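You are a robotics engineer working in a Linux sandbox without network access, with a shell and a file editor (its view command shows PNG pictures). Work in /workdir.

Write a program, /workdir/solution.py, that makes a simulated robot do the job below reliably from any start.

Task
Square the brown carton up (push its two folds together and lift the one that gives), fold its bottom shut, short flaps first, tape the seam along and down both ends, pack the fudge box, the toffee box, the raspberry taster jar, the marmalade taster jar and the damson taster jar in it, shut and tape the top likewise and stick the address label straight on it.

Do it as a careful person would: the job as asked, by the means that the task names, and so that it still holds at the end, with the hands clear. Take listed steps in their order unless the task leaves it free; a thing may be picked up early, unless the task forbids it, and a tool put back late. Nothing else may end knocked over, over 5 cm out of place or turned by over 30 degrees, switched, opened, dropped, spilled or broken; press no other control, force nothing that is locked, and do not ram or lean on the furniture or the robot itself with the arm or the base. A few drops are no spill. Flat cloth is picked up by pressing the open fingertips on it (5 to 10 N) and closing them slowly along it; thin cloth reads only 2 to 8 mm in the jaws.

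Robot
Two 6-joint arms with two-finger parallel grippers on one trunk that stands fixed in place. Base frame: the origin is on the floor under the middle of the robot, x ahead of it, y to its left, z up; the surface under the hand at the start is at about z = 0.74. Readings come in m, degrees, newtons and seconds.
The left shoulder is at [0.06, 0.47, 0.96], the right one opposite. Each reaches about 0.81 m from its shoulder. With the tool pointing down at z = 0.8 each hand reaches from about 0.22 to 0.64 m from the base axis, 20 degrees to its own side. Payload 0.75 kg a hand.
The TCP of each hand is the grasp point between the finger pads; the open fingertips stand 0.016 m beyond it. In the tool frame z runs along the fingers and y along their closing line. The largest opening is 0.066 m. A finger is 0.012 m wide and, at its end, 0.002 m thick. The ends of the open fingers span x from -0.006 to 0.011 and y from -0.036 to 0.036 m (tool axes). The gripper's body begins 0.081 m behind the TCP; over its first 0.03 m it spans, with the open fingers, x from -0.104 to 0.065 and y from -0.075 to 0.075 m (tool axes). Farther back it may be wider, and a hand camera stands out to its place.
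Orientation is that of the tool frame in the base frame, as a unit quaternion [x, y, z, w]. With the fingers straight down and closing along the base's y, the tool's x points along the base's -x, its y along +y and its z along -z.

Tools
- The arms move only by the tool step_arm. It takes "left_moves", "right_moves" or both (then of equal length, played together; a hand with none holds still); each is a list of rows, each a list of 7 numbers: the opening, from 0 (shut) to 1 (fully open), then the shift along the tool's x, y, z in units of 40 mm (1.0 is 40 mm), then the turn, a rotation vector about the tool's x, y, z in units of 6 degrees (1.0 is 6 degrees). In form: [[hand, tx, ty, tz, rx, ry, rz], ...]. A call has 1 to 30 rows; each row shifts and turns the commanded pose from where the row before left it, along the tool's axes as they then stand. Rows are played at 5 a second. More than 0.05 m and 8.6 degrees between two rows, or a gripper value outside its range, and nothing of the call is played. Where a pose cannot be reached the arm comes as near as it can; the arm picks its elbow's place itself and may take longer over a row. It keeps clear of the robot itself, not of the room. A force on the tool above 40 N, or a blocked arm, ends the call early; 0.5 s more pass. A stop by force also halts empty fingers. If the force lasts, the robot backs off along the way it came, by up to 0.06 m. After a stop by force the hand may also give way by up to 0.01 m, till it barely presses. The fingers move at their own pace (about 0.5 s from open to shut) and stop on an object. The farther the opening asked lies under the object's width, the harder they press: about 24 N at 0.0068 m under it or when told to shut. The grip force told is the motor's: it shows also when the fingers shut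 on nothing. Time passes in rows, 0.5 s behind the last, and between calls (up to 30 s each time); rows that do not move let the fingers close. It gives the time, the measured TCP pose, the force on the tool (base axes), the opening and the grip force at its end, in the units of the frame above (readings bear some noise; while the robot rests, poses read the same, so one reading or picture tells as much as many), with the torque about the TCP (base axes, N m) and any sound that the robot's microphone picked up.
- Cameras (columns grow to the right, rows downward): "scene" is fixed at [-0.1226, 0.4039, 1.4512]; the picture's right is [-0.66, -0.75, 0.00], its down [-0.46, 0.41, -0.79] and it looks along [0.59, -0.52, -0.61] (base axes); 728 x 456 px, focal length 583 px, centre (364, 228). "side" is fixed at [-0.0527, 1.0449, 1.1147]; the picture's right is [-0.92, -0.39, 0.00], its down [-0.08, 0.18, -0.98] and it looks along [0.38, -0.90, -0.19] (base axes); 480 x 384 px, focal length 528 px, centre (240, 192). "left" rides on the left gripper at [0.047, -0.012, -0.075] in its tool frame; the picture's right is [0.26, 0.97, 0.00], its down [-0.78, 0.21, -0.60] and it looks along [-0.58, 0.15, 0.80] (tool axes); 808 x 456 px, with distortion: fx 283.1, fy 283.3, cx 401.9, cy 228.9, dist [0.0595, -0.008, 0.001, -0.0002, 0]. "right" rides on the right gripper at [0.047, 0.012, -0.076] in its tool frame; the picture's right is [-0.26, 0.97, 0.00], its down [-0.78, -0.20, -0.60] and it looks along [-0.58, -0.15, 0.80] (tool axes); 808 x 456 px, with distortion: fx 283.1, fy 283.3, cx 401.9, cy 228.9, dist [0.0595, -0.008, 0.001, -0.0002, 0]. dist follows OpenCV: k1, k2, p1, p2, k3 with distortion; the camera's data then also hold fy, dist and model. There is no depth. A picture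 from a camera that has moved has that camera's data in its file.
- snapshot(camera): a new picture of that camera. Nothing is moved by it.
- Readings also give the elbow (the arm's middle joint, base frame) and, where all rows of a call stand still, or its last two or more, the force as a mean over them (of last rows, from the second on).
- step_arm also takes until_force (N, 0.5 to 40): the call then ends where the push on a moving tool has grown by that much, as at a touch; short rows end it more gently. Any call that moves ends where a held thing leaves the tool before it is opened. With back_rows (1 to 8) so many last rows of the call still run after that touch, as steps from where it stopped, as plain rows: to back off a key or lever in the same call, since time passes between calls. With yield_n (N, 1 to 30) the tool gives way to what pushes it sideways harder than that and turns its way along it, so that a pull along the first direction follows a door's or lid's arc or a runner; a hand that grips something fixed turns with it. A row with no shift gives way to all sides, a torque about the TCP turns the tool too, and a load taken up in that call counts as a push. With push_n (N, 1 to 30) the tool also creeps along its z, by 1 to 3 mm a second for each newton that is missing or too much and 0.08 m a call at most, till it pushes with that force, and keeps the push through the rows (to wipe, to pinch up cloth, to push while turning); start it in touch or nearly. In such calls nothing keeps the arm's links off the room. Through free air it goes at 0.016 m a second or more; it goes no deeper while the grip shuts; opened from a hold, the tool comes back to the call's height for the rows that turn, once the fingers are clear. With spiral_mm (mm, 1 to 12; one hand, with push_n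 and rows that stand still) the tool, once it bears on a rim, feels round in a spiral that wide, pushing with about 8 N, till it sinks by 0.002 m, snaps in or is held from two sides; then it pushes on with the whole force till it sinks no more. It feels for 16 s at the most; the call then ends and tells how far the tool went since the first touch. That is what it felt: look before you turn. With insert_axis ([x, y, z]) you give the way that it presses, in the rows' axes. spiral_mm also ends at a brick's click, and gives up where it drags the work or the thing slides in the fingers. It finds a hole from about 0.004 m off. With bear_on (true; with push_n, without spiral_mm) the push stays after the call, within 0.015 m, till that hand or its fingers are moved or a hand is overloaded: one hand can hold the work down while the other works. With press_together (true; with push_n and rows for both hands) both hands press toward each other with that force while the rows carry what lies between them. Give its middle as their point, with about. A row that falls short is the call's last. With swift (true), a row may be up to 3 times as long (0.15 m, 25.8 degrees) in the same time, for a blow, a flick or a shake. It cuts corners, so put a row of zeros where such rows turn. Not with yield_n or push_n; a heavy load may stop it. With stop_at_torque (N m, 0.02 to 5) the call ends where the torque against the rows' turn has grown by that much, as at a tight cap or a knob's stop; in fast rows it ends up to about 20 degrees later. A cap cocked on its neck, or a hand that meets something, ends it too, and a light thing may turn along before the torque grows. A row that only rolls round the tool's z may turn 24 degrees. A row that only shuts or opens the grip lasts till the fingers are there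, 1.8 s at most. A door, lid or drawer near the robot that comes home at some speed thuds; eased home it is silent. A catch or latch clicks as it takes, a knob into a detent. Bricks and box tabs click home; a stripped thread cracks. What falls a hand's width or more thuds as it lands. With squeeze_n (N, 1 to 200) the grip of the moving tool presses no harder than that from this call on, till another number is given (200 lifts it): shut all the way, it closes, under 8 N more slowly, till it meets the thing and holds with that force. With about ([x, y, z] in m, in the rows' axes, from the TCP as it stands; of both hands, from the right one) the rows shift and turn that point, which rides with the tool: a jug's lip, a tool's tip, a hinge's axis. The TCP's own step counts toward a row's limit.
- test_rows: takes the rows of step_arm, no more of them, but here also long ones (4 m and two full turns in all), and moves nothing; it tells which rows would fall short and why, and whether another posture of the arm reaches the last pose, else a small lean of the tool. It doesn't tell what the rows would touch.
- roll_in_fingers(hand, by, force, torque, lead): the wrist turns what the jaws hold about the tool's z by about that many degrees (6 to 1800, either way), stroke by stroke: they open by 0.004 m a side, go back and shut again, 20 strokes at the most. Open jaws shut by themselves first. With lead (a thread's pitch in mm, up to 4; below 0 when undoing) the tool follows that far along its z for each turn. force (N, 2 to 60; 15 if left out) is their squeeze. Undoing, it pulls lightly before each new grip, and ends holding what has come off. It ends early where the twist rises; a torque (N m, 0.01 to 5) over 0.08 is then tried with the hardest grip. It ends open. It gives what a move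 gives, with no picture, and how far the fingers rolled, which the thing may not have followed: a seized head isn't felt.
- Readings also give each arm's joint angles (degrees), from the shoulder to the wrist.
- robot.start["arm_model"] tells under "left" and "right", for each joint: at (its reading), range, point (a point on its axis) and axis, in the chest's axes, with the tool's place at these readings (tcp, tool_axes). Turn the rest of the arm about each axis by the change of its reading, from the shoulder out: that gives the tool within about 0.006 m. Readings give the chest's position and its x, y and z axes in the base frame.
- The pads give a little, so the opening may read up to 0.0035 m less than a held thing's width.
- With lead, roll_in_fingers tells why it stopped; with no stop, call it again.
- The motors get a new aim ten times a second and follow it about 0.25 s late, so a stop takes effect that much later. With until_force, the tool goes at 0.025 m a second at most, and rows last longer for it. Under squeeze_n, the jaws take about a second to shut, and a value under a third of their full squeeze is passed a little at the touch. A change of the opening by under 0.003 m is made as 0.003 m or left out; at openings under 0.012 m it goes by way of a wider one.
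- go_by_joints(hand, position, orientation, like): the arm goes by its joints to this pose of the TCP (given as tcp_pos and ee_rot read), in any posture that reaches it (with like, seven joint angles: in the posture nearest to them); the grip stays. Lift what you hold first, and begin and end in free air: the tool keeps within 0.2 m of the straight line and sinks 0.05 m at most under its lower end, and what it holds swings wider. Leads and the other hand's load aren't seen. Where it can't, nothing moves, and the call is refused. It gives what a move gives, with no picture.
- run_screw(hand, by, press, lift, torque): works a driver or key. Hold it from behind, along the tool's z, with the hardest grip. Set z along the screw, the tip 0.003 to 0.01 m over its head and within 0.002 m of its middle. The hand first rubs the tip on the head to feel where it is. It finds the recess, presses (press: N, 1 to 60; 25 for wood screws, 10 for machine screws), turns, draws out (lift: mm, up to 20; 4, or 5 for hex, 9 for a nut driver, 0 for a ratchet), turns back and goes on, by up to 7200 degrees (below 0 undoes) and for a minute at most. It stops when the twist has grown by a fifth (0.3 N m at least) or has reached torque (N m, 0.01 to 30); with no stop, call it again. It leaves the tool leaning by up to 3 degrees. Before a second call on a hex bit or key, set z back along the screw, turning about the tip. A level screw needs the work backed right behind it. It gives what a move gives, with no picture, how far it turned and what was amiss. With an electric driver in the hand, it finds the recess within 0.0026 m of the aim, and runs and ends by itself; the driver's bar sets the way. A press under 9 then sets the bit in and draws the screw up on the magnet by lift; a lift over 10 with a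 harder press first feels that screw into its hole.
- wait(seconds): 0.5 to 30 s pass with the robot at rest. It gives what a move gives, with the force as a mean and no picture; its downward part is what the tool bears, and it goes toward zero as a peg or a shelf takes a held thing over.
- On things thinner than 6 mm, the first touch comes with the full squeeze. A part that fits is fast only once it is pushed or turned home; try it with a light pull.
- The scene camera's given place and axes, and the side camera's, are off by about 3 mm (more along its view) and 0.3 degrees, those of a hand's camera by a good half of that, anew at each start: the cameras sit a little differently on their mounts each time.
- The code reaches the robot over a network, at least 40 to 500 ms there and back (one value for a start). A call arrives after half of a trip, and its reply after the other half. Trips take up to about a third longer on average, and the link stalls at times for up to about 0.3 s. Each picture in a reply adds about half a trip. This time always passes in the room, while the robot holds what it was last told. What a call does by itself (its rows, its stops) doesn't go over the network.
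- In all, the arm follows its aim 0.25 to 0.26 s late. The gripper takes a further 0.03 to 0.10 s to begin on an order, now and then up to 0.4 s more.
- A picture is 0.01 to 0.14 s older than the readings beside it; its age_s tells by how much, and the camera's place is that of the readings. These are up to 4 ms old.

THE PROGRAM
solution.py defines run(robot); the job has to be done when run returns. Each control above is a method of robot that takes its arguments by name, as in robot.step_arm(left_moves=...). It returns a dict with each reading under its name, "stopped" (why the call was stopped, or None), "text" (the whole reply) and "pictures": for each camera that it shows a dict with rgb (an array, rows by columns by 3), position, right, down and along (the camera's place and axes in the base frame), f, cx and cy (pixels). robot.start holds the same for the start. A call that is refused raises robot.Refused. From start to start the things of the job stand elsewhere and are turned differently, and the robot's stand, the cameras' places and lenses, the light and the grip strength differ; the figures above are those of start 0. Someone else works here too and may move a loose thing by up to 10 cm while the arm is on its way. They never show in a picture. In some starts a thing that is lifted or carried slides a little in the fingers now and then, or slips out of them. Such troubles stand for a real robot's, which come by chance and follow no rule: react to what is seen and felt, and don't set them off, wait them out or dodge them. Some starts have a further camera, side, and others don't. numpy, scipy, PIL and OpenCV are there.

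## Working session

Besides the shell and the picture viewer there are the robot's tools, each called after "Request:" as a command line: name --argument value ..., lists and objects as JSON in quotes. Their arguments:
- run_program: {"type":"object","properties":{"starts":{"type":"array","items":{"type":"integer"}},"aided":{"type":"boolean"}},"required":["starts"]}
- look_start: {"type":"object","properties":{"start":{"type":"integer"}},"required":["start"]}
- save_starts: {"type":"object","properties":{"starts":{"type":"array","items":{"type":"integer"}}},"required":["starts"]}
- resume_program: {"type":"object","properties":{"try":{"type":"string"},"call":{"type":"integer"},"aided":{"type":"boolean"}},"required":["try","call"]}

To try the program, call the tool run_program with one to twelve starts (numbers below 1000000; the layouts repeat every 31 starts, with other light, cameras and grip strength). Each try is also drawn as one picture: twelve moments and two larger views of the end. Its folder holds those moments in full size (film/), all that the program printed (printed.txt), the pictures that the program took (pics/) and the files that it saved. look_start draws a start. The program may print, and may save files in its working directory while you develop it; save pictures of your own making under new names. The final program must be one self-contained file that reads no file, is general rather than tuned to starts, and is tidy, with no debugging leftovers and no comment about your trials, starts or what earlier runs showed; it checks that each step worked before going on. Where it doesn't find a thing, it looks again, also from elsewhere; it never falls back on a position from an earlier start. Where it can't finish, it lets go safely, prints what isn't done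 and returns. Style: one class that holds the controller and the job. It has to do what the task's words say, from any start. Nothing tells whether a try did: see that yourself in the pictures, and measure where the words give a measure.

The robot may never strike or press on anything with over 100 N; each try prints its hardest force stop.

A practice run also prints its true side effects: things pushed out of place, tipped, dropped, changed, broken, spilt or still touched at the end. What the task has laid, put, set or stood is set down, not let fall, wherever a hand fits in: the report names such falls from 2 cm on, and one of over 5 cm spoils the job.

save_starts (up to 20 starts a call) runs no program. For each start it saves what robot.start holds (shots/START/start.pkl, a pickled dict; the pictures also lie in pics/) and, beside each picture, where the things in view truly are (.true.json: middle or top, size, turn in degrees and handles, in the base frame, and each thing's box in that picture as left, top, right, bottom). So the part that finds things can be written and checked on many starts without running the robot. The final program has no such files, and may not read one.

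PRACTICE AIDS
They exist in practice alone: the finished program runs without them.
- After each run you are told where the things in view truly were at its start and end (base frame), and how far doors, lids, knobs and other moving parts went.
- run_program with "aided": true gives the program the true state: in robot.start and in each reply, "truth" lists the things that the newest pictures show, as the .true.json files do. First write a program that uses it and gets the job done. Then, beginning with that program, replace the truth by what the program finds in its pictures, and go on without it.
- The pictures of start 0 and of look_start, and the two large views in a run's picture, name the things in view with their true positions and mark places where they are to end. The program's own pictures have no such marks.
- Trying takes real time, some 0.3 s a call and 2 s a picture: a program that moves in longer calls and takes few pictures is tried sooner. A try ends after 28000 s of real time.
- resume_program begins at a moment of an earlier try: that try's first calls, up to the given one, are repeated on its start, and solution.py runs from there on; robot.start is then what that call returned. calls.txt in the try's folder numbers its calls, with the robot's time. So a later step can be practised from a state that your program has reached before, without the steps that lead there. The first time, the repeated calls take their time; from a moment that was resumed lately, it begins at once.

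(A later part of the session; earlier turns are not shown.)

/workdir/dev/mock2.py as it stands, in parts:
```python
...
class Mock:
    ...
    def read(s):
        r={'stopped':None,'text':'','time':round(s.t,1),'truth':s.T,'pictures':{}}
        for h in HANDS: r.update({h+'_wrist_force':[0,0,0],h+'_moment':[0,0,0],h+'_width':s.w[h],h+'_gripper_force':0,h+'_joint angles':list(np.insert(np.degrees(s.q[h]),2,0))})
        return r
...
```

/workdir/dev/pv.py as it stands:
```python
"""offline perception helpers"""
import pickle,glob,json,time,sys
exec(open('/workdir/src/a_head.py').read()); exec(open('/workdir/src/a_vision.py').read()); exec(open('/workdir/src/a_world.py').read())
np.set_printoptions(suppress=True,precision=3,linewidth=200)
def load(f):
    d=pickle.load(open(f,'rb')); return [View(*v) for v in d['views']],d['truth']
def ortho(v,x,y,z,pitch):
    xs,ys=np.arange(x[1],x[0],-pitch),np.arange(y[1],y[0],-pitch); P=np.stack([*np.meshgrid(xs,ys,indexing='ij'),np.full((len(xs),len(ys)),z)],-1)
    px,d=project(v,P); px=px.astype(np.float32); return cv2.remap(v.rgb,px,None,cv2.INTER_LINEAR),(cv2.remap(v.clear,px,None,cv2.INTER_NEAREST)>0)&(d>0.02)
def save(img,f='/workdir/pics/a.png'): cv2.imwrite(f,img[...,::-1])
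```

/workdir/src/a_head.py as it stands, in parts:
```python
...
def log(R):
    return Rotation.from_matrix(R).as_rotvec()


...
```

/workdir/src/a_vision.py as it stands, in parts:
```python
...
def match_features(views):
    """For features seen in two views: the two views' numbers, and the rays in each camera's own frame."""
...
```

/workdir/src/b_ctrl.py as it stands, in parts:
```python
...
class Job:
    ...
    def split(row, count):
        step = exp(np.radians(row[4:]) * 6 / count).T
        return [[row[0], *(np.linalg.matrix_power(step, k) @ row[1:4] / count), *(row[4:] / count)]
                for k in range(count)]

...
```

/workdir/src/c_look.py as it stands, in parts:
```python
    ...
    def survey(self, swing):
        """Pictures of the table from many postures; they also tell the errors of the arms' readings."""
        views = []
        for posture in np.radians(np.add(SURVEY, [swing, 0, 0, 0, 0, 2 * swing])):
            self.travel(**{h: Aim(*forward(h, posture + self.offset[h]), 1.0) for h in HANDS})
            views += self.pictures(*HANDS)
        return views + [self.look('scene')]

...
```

Request:
run_program --starts '[0,24]' --aided true

```text
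start 0: the program ran to its end; ended at 647 s after 393 calls; force stops 0; side effects: none; picture: runs/066_start0/film.png
truly, at the start (base frame, m): brown carton middle [0.42, -0.065, 0.742], turned -90.0 degrees; fudge box middle [0.609, -0.219, 0.754], turned -16.0 degrees; brown carton inside top [0.375, -0.065, 0.818], turned -90.0 degrees; toffee box middle [0.613, -0.3, 0.757], turned 19.0 degrees; raspberry taster jar middle [0.332, 0.106, 0.761], turned 81.0 degrees; marmalade taster jar middle [0.483, 0.091, 0.761], turned -70.0 degrees; damson taster jar middle [0.345, 0.172, 0.761], turned -23.0 degrees; address label middle [0.63, 0.07, 0.815], turned -90.0 degrees; brown carton back bottom flap middle [0.331, -0.215, 0.751], turned to 0.0 degrees (shut 90.0, open 0.0); brown carton back wall middle [0.42, -0.215, 0.751], turned to 178.0 degrees (shut 90.0, open 0.0); brown carton left bottom flap middle [0.335, -0.035, 0.748], turned to 0.0 degrees (shut 90.0, open 0.0); brown carton back top flap middle [0.509, -0.215, 0.751], turned to 0.0 degrees (shut 90.0, open 0.0); brown carton front bottom flap middle [0.331, -0.065, 0.742], turned to 0.0 degrees (shut 90.0, open 0.0); brown carton left wall middle [0.42, -0.035, 0.748], turned to 2.0 degrees (shut 90.0, open 0.0); brown carton front top flap middle [0.509, -0.065, 0.742], turned to 0.0 degrees (shut 90.0, open 0.0); brown carton left top flap middle [0.505, -0.035, 0.748], turned to 0.0 degrees (shut 90.0, open 0.0)
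truly, at the end (base frame, m): brown carton middle [0.439, 0.001, 0.864], turned -88.0 degrees; fudge box middle [0.609, -0.219, 0.754], turned -16.0 degrees; brown carton inside top [0.396, -0.001, 0.786], turned -88.0 degrees; toffee box middle [0.613, -0.3, 0.757], turned 19.0 degrees; raspberry taster jar middle [0.429, 0.398, 0.761], turned 81.0 degrees; marmalade taster jar middle [0.55, 0.184, 0.761], turned -70.0 degrees; damson taster jar middle [0.348, 0.397, 0.761], turned 7.0 degrees; address label middle [0.63, 0.07, 0.815], turned -90.0 degrees; brown carton left top flap middle [0.325, 0.106, 0.898], turned to -0.0 degrees (shut 90.0, open 0.0); brown carton back top flap middle [0.262, -0.001, 0.862], turned to 1.3 degrees (shut 90.0, open 0.0); brown carton right top flap middle [0.334, -0.107, 0.898], turned to 0.0 degrees (shut 90.0, open 0.0); brown carton front top flap middle [0.393, -0.001, 0.94], turned to 1.0 degrees (shut 90.0, open 0.0); brown carton left wall middle [0.369, 0.108, 0.825], turned to 92.0 degrees (shut 90.0, open 0.0); brown carton right wall middle [0.377, -0.106, 0.825], turned to 92.0 degrees (shut 90.0, open 0.0); brown carton back wall middle [0.307, 0.001, 0.785], turned to 88.0 degrees (shut 90.0, open 0.0); brown carton left bottom flap middle [0.394, 0.071, 0.783], turned to 88.8 degrees (shut 90.0, open 0.0)
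truly, parts that move: brown carton back bottom flap turns from 90 (shut) to 0 (open) degrees: 0 at the start, -1.5 to 90.8 on the way, 59.1 at the end; brown carton back wall turns from 90 (shut) to 0 (open) degrees: 178 at the start, 45 to 178 on the way, 88 at the end; brown carton left bottom flap turns from 90 (shut) to 0 (open) degrees: 0 at the start, 0 to 137.1 on the way, 88.8 at the end; brown carton back top flap turns from 90 (shut) to 0 (open) degrees: 0 at the start, 0 to 1.8 on the way, 1.3 at the end; brown carton front bottom flap turns from 90 (shut) to 0 (open) degrees: 0 at the start, -14.5 to 90.4 on the way, 0.2 at the end; brown carton left wall turns from 90 (shut) to 0 (open) degrees: 2 at the start, 2 to 135 on the way, 92 at the end; brown carton front top flap turns from 90 (shut) to 0 (open) degrees: 0 at the start, 0 to 5.3 on the way, 1 at the end; brown carton left top flap turns from 90 (shut) to 0 (open) degrees: 0 at the start, 0 to 0 on the way, -0 at the end
failed 7 upright Mishap('the carton is nowhere to be seen')

start 24: the program ran to its end; ended at 539 s after 404 calls; force stops 0; side effects: none; picture: runs/066_start24/film.png
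truly, at the start (base frame, m): brown carton middle [0.429, -0.097, 0.742], turned -80.0 degrees; fudge box middle [0.605, 0.041, 0.754], turned 86.0 degrees; brown carton inside top [0.385, -0.104, 0.818], turned -80.0 degrees; toffee box middle [0.625, -0.209, 0.757], turned -74.0 degrees; raspberry taster jar middle [0.295, 0.045, 0.761], turned 66.0 degrees; marmalade taster jar middle [0.401, 0.105, 0.761], turned -61.0 degrees; damson taster jar middle [0.416, 0.194, 0.761], turned -57.0 degrees; address label middle [0.596, 0.174, 0.815], turned -88.0 degrees; brown carton left bottom flap middle [0.34, -0.082, 0.748], turned to 0.0 degrees (shut 90.0, open 0.0); brown carton front bottom flap middle [0.342, -0.112, 0.742], turned to 0.0 degrees (shut 90.0, open 0.0); brown carton back bottom flap middle [0.368, -0.26, 0.751], turned to 0.0 degrees (shut 90.0, open 0.0); brown carton left wall middle [0.424, -0.067, 0.748], turned to 2.0 degrees (shut 90.0, open 0.0); brown carton right bottom flap middle [0.377, -0.289, 0.744], turned to -0.0 degrees (shut 90.0, open 0.0); brown carton back wall middle [0.455, -0.244, 0.751], turned to 178.0 degrees (shut 90.0, open 0.0); brown carton right wall middle [0.46, -0.274, 0.744], turned to 2.0 degrees (shut 90.0, open 0.0); brown carton left top flap middle [0.507, -0.052, 0.748], turned to 0.0 degrees (shut 90.0, open 0.0)
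truly, at the end (base frame, m): brown carton middle [0.364, -0.028, 0.742], turned -82.0 degrees; fudge box middle [0.575, -0.317, 0.754], turned 45.0 degrees; brown carton inside top [0.32, -0.034, 0.818], turned -82.0 degrees; toffee box middle [0.577, -0.203, 0.757], turned -74.0 degrees; raspberry taster jar middle [0.295, 0.399, 0.761], turned 55.0 degrees; marmalade taster jar middle [0.352, 0.458, 0.761], turned -60.0 degrees; damson taster jar middle [0.414, 0.401, 0.761], turned -57.0 degrees; address label middle [0.596, 0.174, 0.815], turned -88.0 degrees; brown carton right wall middle [0.39, -0.206, 0.744], turned to 2.0 degrees (shut 90.0, open 0.0); brown carton right bottom flap middle [0.306, -0.218, 0.744], turned to 0.0 degrees (shut 90.0, open 0.0); brown carton back wall middle [0.386, -0.176, 0.751], turned to 178.0 degrees (shut 90.0, open 0.0); brown carton back bottom flap middle [0.298, -0.189, 0.751], turned to 0.0 degrees (shut 90.0, open 0.0); brown carton left wall middle [0.359, 0.002, 0.748], turned to 2.0 degrees (shut 90.0, open 0.0); brown carton left top flap middle [0.443, 0.014, 0.748], turned to 0.0 degrees (shut 90.0, open 0.0); brown carton right top flap middle [0.474, -0.193, 0.744], turned to 0.0 degrees (shut 90.0, open 0.0); brown carton back top flap middle [0.474, -0.163, 0.751], turned to 0.0 degrees (shut 90.0, open 0.0)
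truly, parts that move: brown carton left bottom flap turns from 90 (shut) to 0 (open) degrees: 0 at the start, 0 to 0 on the way, 0 at the end; brown carton front bottom flap turns from 90 (shut) to 0 (open) degrees: 0 at the start, 0 to 0 on the way, 0 at the end; brown carton back bottom flap turns from 90 (shut) to 0 (open) degrees: 0 at the start, 0 to 0 on the way, 0 at the end; brown carton left wall turns from 90 (shut) to 0 (open) degrees: 2 at the start, 2 to 2 on the way, 2 at the end; brown carton right bottom flap turns from 90 (shut) to 0 (open) degrees: -0 at the start, -0 to -0 on the way, 0 at the end; brown carton back wall turns from 90 (shut) to 0 (open) degrees: 178 at the start, 178 to 178 on the way, 178 at the end; brown carton right wall turns from 90 (shut) to 0 (open) degrees: 2 at the start, 2 to 2 on the way, 2 at the end; brown carton left top flap turns from 90 (shut) to 0 (open) degrees: 0 at the start, 0 to 0 on the way, 0 at the end
the raspberry taster jar is not in the fingers; trying again
the carton did not open; trying again
the carton did not open; trying again
failed 2 half Mishap('the carton did not open')
```

```bash
cd /workdir && cat > dev/lg.sh <<'EOF'
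#!/bin/sh
# lg.sh run from-pattern [to-pattern]: compact log
sed -n "/$2/,${3:+/$3/}${3:-\$}p" /workdir/runs/$1/log.txt 2>/dev/null | cut -d' ' -f1,3- | sed 's/ taster / /;s/standing //;s/  */ /g' | cut -c1-${W:-200}
EOF
cat > dev/lg.sh <<'EOF'
#!/bin/sh
if [ -n "$3" ]; then R="/$2/,/$3/p"; else R="/$2/,\$p"; fi
sed -n "$R" /workdir/runs/$1/log.txt | cut -d' ' -f1,3- | sed 's/ taster / /;s/standing //;s/  */ /g' | cut -c1-${W:-200}
EOF
sh dev/lg.sh 066_start0 "stage 3"; echo; sh dev/lg.sh 066_start24 "stage 1" | cut -c1-130
```

```text
129 == stage 3 stand_up
134 find carton tube moved[-2,1] q[0.26 0. 1.01] err[-1,0] -0.6
134 tube 84 83.9 [-2,3]
138 tube clamped l[373,97,833] b[-5,1,-1] r[387,-118,831] b[-4,0,1] | w=90 w=90 c[376,-9,742] y-86 t0 
143 stood l[385,147,863] b[-1,2,0] r[383,-148,862] b[1,0,2] | w=89 w=89 c[296,0,866] y-89 t90 
143 CK 4
143 == stage 4 shut_bottom
148 find carton moved[2,-2] q[0.21 0. 1.25] err[0,0] 0.7
148 flaps {'left': 0, 'right': 0, 'far': 0, 'near': 0} [372,-2,917] 1.7 {'rb': 0, 'lb': 0, 'fb': 0, 'bb': 0, 'rt': 0}
157 gripped l[450,16,972] b[-2,0,2] w2.6 r[296,-21,971] b[0,1,3] w2.6 | w=88 w=88 c[296,0,867] y-88 t90 
163 shifted l[403,-26,1017] b[1,-1,6] w39.6 r[327,-164,1023] b[-1,1,1] w39.6 | w=88 w=88 c[309,-152,866] y-40 t90 
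168 find carton moved[-5,-2] q[0.21 0. 1.19] err[0,0] -0.8
174 at short flaps l[271,-18,959] b[0,2,-2] r[453,-174,958] b[0,1,0] | w=88 w=88 c[309,-152,866] y-40 t90 
176 short l[314,-59,918] b[3,3,0] r[407,-136,918] b[-1,3,1] | bb=-2 fb=-2 lb=89 w=87 rb=88 w=87 c[309,-154,866] y-40 t90 
178 short2 l[305,-50,885] b[7,-1,2] r[415,-144,885] b[-3,6,3] | bb=-2 lb=137 w=88 rb=133 w=88 c[309,-154,866] y-40 t90 
180 short3 l[312,-51,936] b[-1,0,4] r[413,-138,945] b[0,-1,-5] | bb=-2 fb=-2 lb=73 w=87 rb=70 w=87 c[309,-153,866] y-41 t90 
184 handed over l[258,-6,968] b[0,1,2] r[364,-83,891] b[-1,1,7] | bb=-2 fb=-2 lb=106 w=87 rb=101 w=87 c[312,-156,866] y-41 t90 
192 pinched l[254,-109,967] b[2,0,1] w2.6 r[363,-83,889] b[0,1,9] | bb=-2 fb=-1 lb=108 w=87 rb=102 w=87 c[312,-157,866] y-41 t90 
194 creased l[277,-80,953] b[4,1,0] w2.6 r[364,-83,889] b[-1,1,9] | bb=-2 bt=2 fb=45 lb=108 w=87 rb=102 w=87 c[310,-155,866] y-42 t90 
197 taken over l[281,-79,952] b[0,-1,0] w2.6 r[353,-130,963] b[-4,-1,-1] | bb=-2 fb=46 lb=89 w=87 rb=84 w=87 c[314,-153,866] y-41 t90 
201 near shut l[236,-39,970] b[0,-1,-3] w13.3 r[361,-121,918] b[1,5,4] | bb=-1 fb=90 ft=5 lb=90 w=87 rb=90 w=87 c[310,-157,866] y-40 t90 
204 at far l[353,-13,971] b[2,0,4] r[361,-121,918] b[1,6,4] | bb=-1 fb=90 ft=5 lb=90 w=87 rb=90 w=87 c[310,-157,866] y-40 t90 
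207 shut l[314,-60,923] b[3,0,-1] r[367,-172,992] b[-1,0,0] | bb=90 fb=90 lb=90 w=88 rb=90 w=88 c[309,-159,866] y-40 t90 
207 CK 5
207 == stage 5 tape
211 find tape gun moved[-2,0] q[0.35 0.99 1.03] err[-4,1] 0.3
219 gun taken l[314,-58,923] b[2,-1,-1] r[569,-481,860] b[3,1,11] w21.8 | bb=90 fb=90 lb=90 w=88 rb=90 c[310,-158,866] y-40 t90 
237 first end l[315,-58,923] b[2,-2,-1] r[457,-185,914] b[1,3,-3] w21.8 | bb=90 fb=90 lb=90 w=88 rb=90 c[310,-158,866] y-40 t90 
253 begun l[314,-58,923] b[2,-2,-1] r[401,-132,944] b[0,0,-7] w21.8 | bb=90 fb=90 lb=90 w=88 rb=90 c[310,-157,866] y-40 t90 
301 top l[372,-33,919] b[2,0,4] r[298,-40,922] b[-12,7,2] w22.6 | bb=91 fb=35 lb=96 w=91 rb=94 w=91 c[298,-81,866] y-72 t90 
323 last end l[369,-37,919] b[5,3,4] r[251,-10,873] b[3,5,-4] w24.4 | bb=90 fb=-14 lb=92 w=92 rb=90 w=92 c[300,-93,866] y-69 t90 
333 gun down l[390,-17,983] b[-2,-2,0] r[580,-483,765] b[-6,4,-9] w21.8 | bb=53 lb=89 w=92 rb=85 w=92 c[307,-86,866] y-68 t90 
338 find tape gun moved[8,-2] q[0.36 0.99 1.53] err[-3,1] 0.1
339 taped l[390,-17,985] b[-2,-2,-2] r[389,-480,829] b[2,2,1] w59.9 | bb=53 lb=89 w=92 rb=85 w=92 c[307,-86,866] y-68 t90 
339 CK 6
339 == stage 6 turn_upright
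344 find carton moved[17,41] q[0.17 0. 0.88] err[-2,5] 1.1
350 square on l[376,152,875] b[1,0,3] r[378,-151,876] b[-1,-1,3] | bb=52 lb=89 w=92 rb=85 w=92 c[299,1,866] y-92 t90 
355 find carton moved[-1,2] q[0.14 0. 0.8 ] err[0,7] 0.2
363 clamped l[383,111,848] b[-3,1,-2] r[376,-107,847] b[-3,-1,0] | bb=51 lb=88 w=91 rb=86 w=91 c[300,5,867] y-92 t90 
365 aloft l[370,108,900] b[0,1,2] r[371,-108,900] b[-1,-1,2] | bt=1 lb=88 w=91 rb=86 w=91 c[291,1,920] y-90 t90 
367 rolled l[369,108,905] b[1,0,3] r[371,-107,905] b[-1,-1,3] | bt=1 lb=89 w=92 rb=85 w=92 c[447,2,888] y-87 t90 
373 down l[373,108,818] b[-3,1,-4] r[375,-109,817] b[-5,0,-3] | bb=66 lb=89 w=92 rb=87 w=92 c[453,1,851] y-88 t114 
375 upright l[368,148,830] b[2,-3,4] r[367,-147,827] b[3,3,7] | bb=59 lb=89 w=92 rb=86 w=92 c[439,1,864] y-88 t121 
375 CK 7
375 == stage 7 open_wide
390 WARN not found carton
390 WARN failed 7 upright the carton is nowhere to be seen @ ['locate_carton', 'locate_carton', 'find', 'find']

37 == stage 1 prepare
41 find damson ta moved[-1,0] q[0.39 0.99 1. ] err[-1,-1] 0.0
50 picked l[414,192,839] b[1,0,0] w42.6 r[349,-502,1053] b[0,1,-1] | w=2 c[429,-97,742] y-80 t0 
57 set l[415,399,772] b[-3,-1,-3] w42.6 r[349,-502,1053] b[0,1,-1] | w=2 c[429,-97,742] y-80 t0 
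59 carried dam 4 [41,19] [41,40]
63 find raspberry moved[-2,-2] q[0.37 0.99 1. ] err[-1,-1] 0.0
67 WARN recover set the raspberry jar is not in the fingers
75 find raspberry moved[34,64] q[0.39 0.99 1. ] err[-2,-4] 0.0
79 find raspberry moved[2,2] q[0.42 0.99 1. ] err[-1,-2] 0.0
85 picked l[332,110,835] b[-1,-1,4] w42.6 r[346,-503,1049] b[3,2,2] | w=2 c[429,-97,742] y-80 t0 
90 set l[293,397,769] b[-1,0,0] w42.6 r[346,-503,1049] b[3,2,2] | w=2 c[429,-97,742] y-80 t0 
92 carried ras 4 [29,4] [29,40]
96 find marmalade moved[-2,0] q[0.37 0.99 1. ] err[-1,-1] 0.0
102 picked l[399,102,833] b[2,0,6] w43.2 r[346,-503,1049] b[3,2,2] | w=2 c[429,-97,742] y-80 t0 
109 set l[351,458,767] b[1,0,2] w43.2 r[346,-503,1049] b[3,2,2] | w=2 c[429,-97,742] y-80 t0 
111 carried mar 4 [40,10] [35,46]
116 find carton flat moved[-5,-8] q[0.2 0.97 0.69] err[-5,-3] 1.4
124 find carton flat moved[18,-14] q[0.16 0.99 0.75] err[1,1] 0.4
134 find carton flat moved[0,-2] q[0.23 1. 1.25] err[1,-1] 0.5
147 find carton flat moved[0,-3] q[0.24 1. 1.25] err[2,-2] 0.5
151 find toffee bo moved[0,-2] q[0.35 0.76 1.37] err[-2,-1] 0.6
160 find toffee bo moved[43,-7] q[0.38 0.72 1.34] err[-2,0] 0.6
160 dragged tof 4 [62,-21] [61,-21]
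164 find toffee bo moved[0,-1] q[0.34 0.74 1.37] err[-2,-1] 0.9
171 find toffee bo moved[38,-8] q[0.38 0.75 1.29] err[-2,0] 0.0
171 dragged tof 4 [61,-21] [61,-21]
175 find toffee bo moved[0,-1] q[0.36 0.74 1.37] err[-1,-1] 0.0
183 find toffee bo moved[35,-8] q[0.38 0.74 1.33] err[-2,0] 0.9
183 dragged tof 4 [61,-21] [61,-21]
187 find toffee bo moved[0,-1] q[0.36 0.74 1.37] err[-2,-1] 0.9
194 find toffee bo moved[4,-4] q[0.39 0.73 1.38] err[-1,-1] -0.3
194 dragged tof 4 [61,-21] [57,-20]
198 find fudge box moved[-2,-5] q[0.27 0.91 0.72] err[-4,-5] -1.0
211 find fudge box moved[50,118] q[0.47 0.96 0.71] err[-3,-3] -0.7
211 dragged fud 2 [60,4] [60,4]
215 find fudge box moved[-1,-2] q[0.28 0.9 0.72] err[-4,-5] -1.6
227 find fudge box moved[50,118] q[0.46 0.96 0.74] err[-3,-3] -1.2
227 dragged fud 2 [60,4] [60,4]
231 find fudge box moved[-1,-2] q[0.25 0.92 0.71] err[-4,-5] -0.7
244 find fudge box moved[51,98] q[0.46 0.96 0.8 ] err[-3,-3] -1.2
244 dragged fud 2 [60,4] [60,4]
248 find fudge box moved[-2,-2] q[0.25 0.92 0.74] err[-4,-4] -1.0
259 find fudge box moved[51,98] q[0.46 0.97 0.79] err[-3,-3] -0.7
259 dragged fud 2 [60,4] [60,4]
263 find fudge box moved[-2,-1] q[0.26 0.92 0.73] err[-4,-4] -1.0
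274 find fudge box moved[39,101] q[0.41 0.95 0.81] err[-2,-3] -0.6
274 dragged fud 2 [60,4] [59,2]
278 find fudge box moved[-1,0] q[0.25 0.94 0.74] err[-3,-3] -1.4
287 find fudge box moved[0,5] q[0.36 0.97 1.26] err[-2,0] -1.0
287 dragged fud 2 [59,2] [55,-6]
291 find fudge box moved[1,-3] q[0.33 0.98 0.58] err[-1,-4] -0.7
298 picked l[303,45,944] b[2,0,-2] r[549,-57,816] b[3,1,10] w40.9 | w=2 w=2 c[370,-1,742] y-90 t0 
305 set l[303,45,944] b[2,0,-2] r[572,-317,758] b[-1,-1,-2] w40.9 | w=2 w=2 c[370,-1,742] y-90 t0 
307 carried fud 4 [55,-6] [57,-32]
307 CK 2
307 == stage 2 square_up
312 find carton flat moved[-4,1] q[0.17 0.99 0.64] err[-2,-1] -0.3
316 touched l[370,119,737] b[0,0,0] r[367,-272,743] b[-2,-2,-2] | w=2 c[370,-1,742] y-90 t0 
318 pushed l[349,77,748] b[21,28,-11] r[357,-230,755] b[8,-30,-12] | w=2 c[362,-19,743] y-86 t1 
321 half l[361,84,749] b[10,20,-11] r[357,-192,858] b[9,-15,-5] | w=2 w=2 c[362,-19,742] y-86 t0 
323 WARN recover half the carton did not open
338 find carton flat moved[2,-19] q[0.22 1. 1.3 ] err[2,-2] 0.6
343 find carton flat moved[-5,2] q[0.14 0.99 0.65] err[-3,0] 1.1
351 find carton flat moved[2,-5] q[0.15 0.99 0.66] err[-3,-1] -0.2
355 touched l[374,116,737] b[1,0,0] r[372,-275,743] b[-1,-1,-1] | w=2 c[376,-4,742] y-90 t0 
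357 pushed l[354,75,749] b[21,27,-11] r[361,-232,755] b[10,-31,-13] | w=2 c[369,-22,743] y-85 t1 
360 half l[362,83,748] b[13,19,-10] r[362,-193,859] b[9,-16,-6] | w=2 w=2 c[369,-22,742] y-85 t0 
362 WARN recover half the carton did not open
377 find carton flat moved[3,-20] q[0.22 1. 1.3 ] err[2,-2] 0.8
382 find carton flat moved[-5,0] q[0.17 0.99 0.66] err[-3,-2] 0.5
390 find carton flat moved[2,-3] q[0.14 0.99 0.66] err[-3,-1] -0.7
394 touched l[375,119,737] b[0,-1,0] r[374,-274,743] b[-1,-1,-2] | w=2 c[376,-2,742] y-89 t0 
396 pushed l[354,76,749] b[20,27,-11] r[365,-231,756] b[8,-30,-13] | w=2 c[365,-26,742] y-83 t0 
399 half l[363,84,748] b[11,19,-10] r[365,-192,856] b[8,-15,-3] | w=2 w=2 c[365,-26,742] y-83 t0 
401 WARN failed 2 half the carton did not open @ ['go', 'attempt', 'square_up', 'open_flat']
```

```bash
cd /workdir && cat > /tmp/t.py <<'EOF'
exec(open('/workdir/dev/pv.py').read())
for r in ('066_start0','066_start24','063_start6','063_start12','063_start20','062_start15'):
    V,T=load(f'runs/{r}/survey.views'); i,j,rays=match_features(V)
    P,A=np.array([v.position for v in V]),np.array([v.axes for v in V])
    a,b=np.einsum('nij,nj->ni',A[i],rays[0]),np.einsum('nij,nj->ni',A[j],rays[1]); n=np.cross(a,b); s=(n*n).sum(1)
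    t=(np.cross(P[j]-P[i],b)*n).sum(1)/s; W=P[i]+a*t[:,None]; ok=(s>0.05)&(abs(W[:,2]-0.742)<0.022)&(W[:,0]>0.2)&(W[:,0]<0.8)
    W=W[ok]; f=least_squares(lambda x:W[:,2]-0.74-x[0]-x[1]*(W[:,0]-0.4)-x[2]*W[:,1],[0,0,0],loss='cauchy',f_scale=0.001)
    st=pickle.load(open(f'shots/{r.split("start")[1]}/start.pkl','rb'))
    print(r,len(W),(f.x*1000).round(1),np.histogram((W[:,2]-0.74)*1000,np.arange(-12,17,2))[0],st['chest position'],np.round(st['chest axes'],4).ravel()[[1,2,5]])
EOF
python3 /tmp/t.py; ls runs/066_start0/pics | sed -n '1,$p' | grep scene.png | tail -22 | head -10 | tr '\n' ' '; grep -c heard runs/066_start0/calls.txt
```

```text
066_start0 258 [  3.2  13.3 -42.2] [ 6  5 14 18 27 23 16  9 10 10 20 11 16 13] [-0.0001, 0.0, 0.9599] [-0.  0.  0.]
066_start24 458 [-3.7 18.2 10.7] [ 9 23 31 48 34 25 14 18 10  9 17 20 55 43] [0.0002, -0.0, 0.9599] [0. 0. 0.]
063_start6 294 [  6.8  17.9 -26.1] [ 2  1  6  2  6 20 32 30 19 13 12  7 21 21] [0.0001, 0.0, 0.9599] [0. 0. 0.]
063_start12 426 [-0.8 -1.9 -2.2] [ 5 16 18 41 44 50 35 24 15 22 28 32 16 21] [0.0, -0.0001, 0.96] [-0.  0.  0.]
063_start20 367 [ 3.6 11.9 -9.9] [ 2  6  3  8 18 32 39 33 16 24 43 15 29 25] [-0.0003, -0.0001, 0.96] [-0.  0.  0.]
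062_start15 375 [-0.3  1.2 -2.8] [ 2  1  8 19 23 53 32 11  9 15 30 46 31 12] [0.0, 0.0, 0.96] [-0.  0.  0.]
227_scene.png 231_scene.png 239_scene.png 258_scene.png 275_scene.png 326_scene.png 349_scene.png 359_scene.png 364_scene.png 365_scene.png 0
```

```bash
cd /workdir; wc -l src/*.py dev/*.py | tail -40
```

```text
   177 src/c_look.py
   200 src/d_goods.py
   191 src/e_carton.py
    70 src/f_shut.py
   109 src/g_tape.py
    99 src/h_turn.py
    20 src/i_pack.py
    86 src/j_label.py
    70 src/k_main.py
    39 dev/ba.py
    38 dev/ba2.py
    43 dev/ba3.py
    39 dev/base0.py
     2 dev/cal0.py
    47 dev/cal1.py
    32 dev/close.py
    12 dev/crop.py
    76 dev/d1.py
    95 dev/d2.py
   147 dev/devtail.py
    13 dev/extra.py
    55 dev/geo.py
    42 dev/kin.py
    23 dev/label_exp.py
    16 dev/lay.py
    38 dev/mock.py
    46 dev/mock2.py
    14 dev/mont.py
    32 dev/pf.py
    24 dev/plan.py
    15 dev/pt1.py
     7 dev/pt2.py
    10 dev/pv.py
    40 dev/square_exp.py
     7 dev/sub.py
    44 dev/tape.py
    41 dev/truecam.py
     8 dev/view.py
    37 dev/vw.py
  2794 total
```

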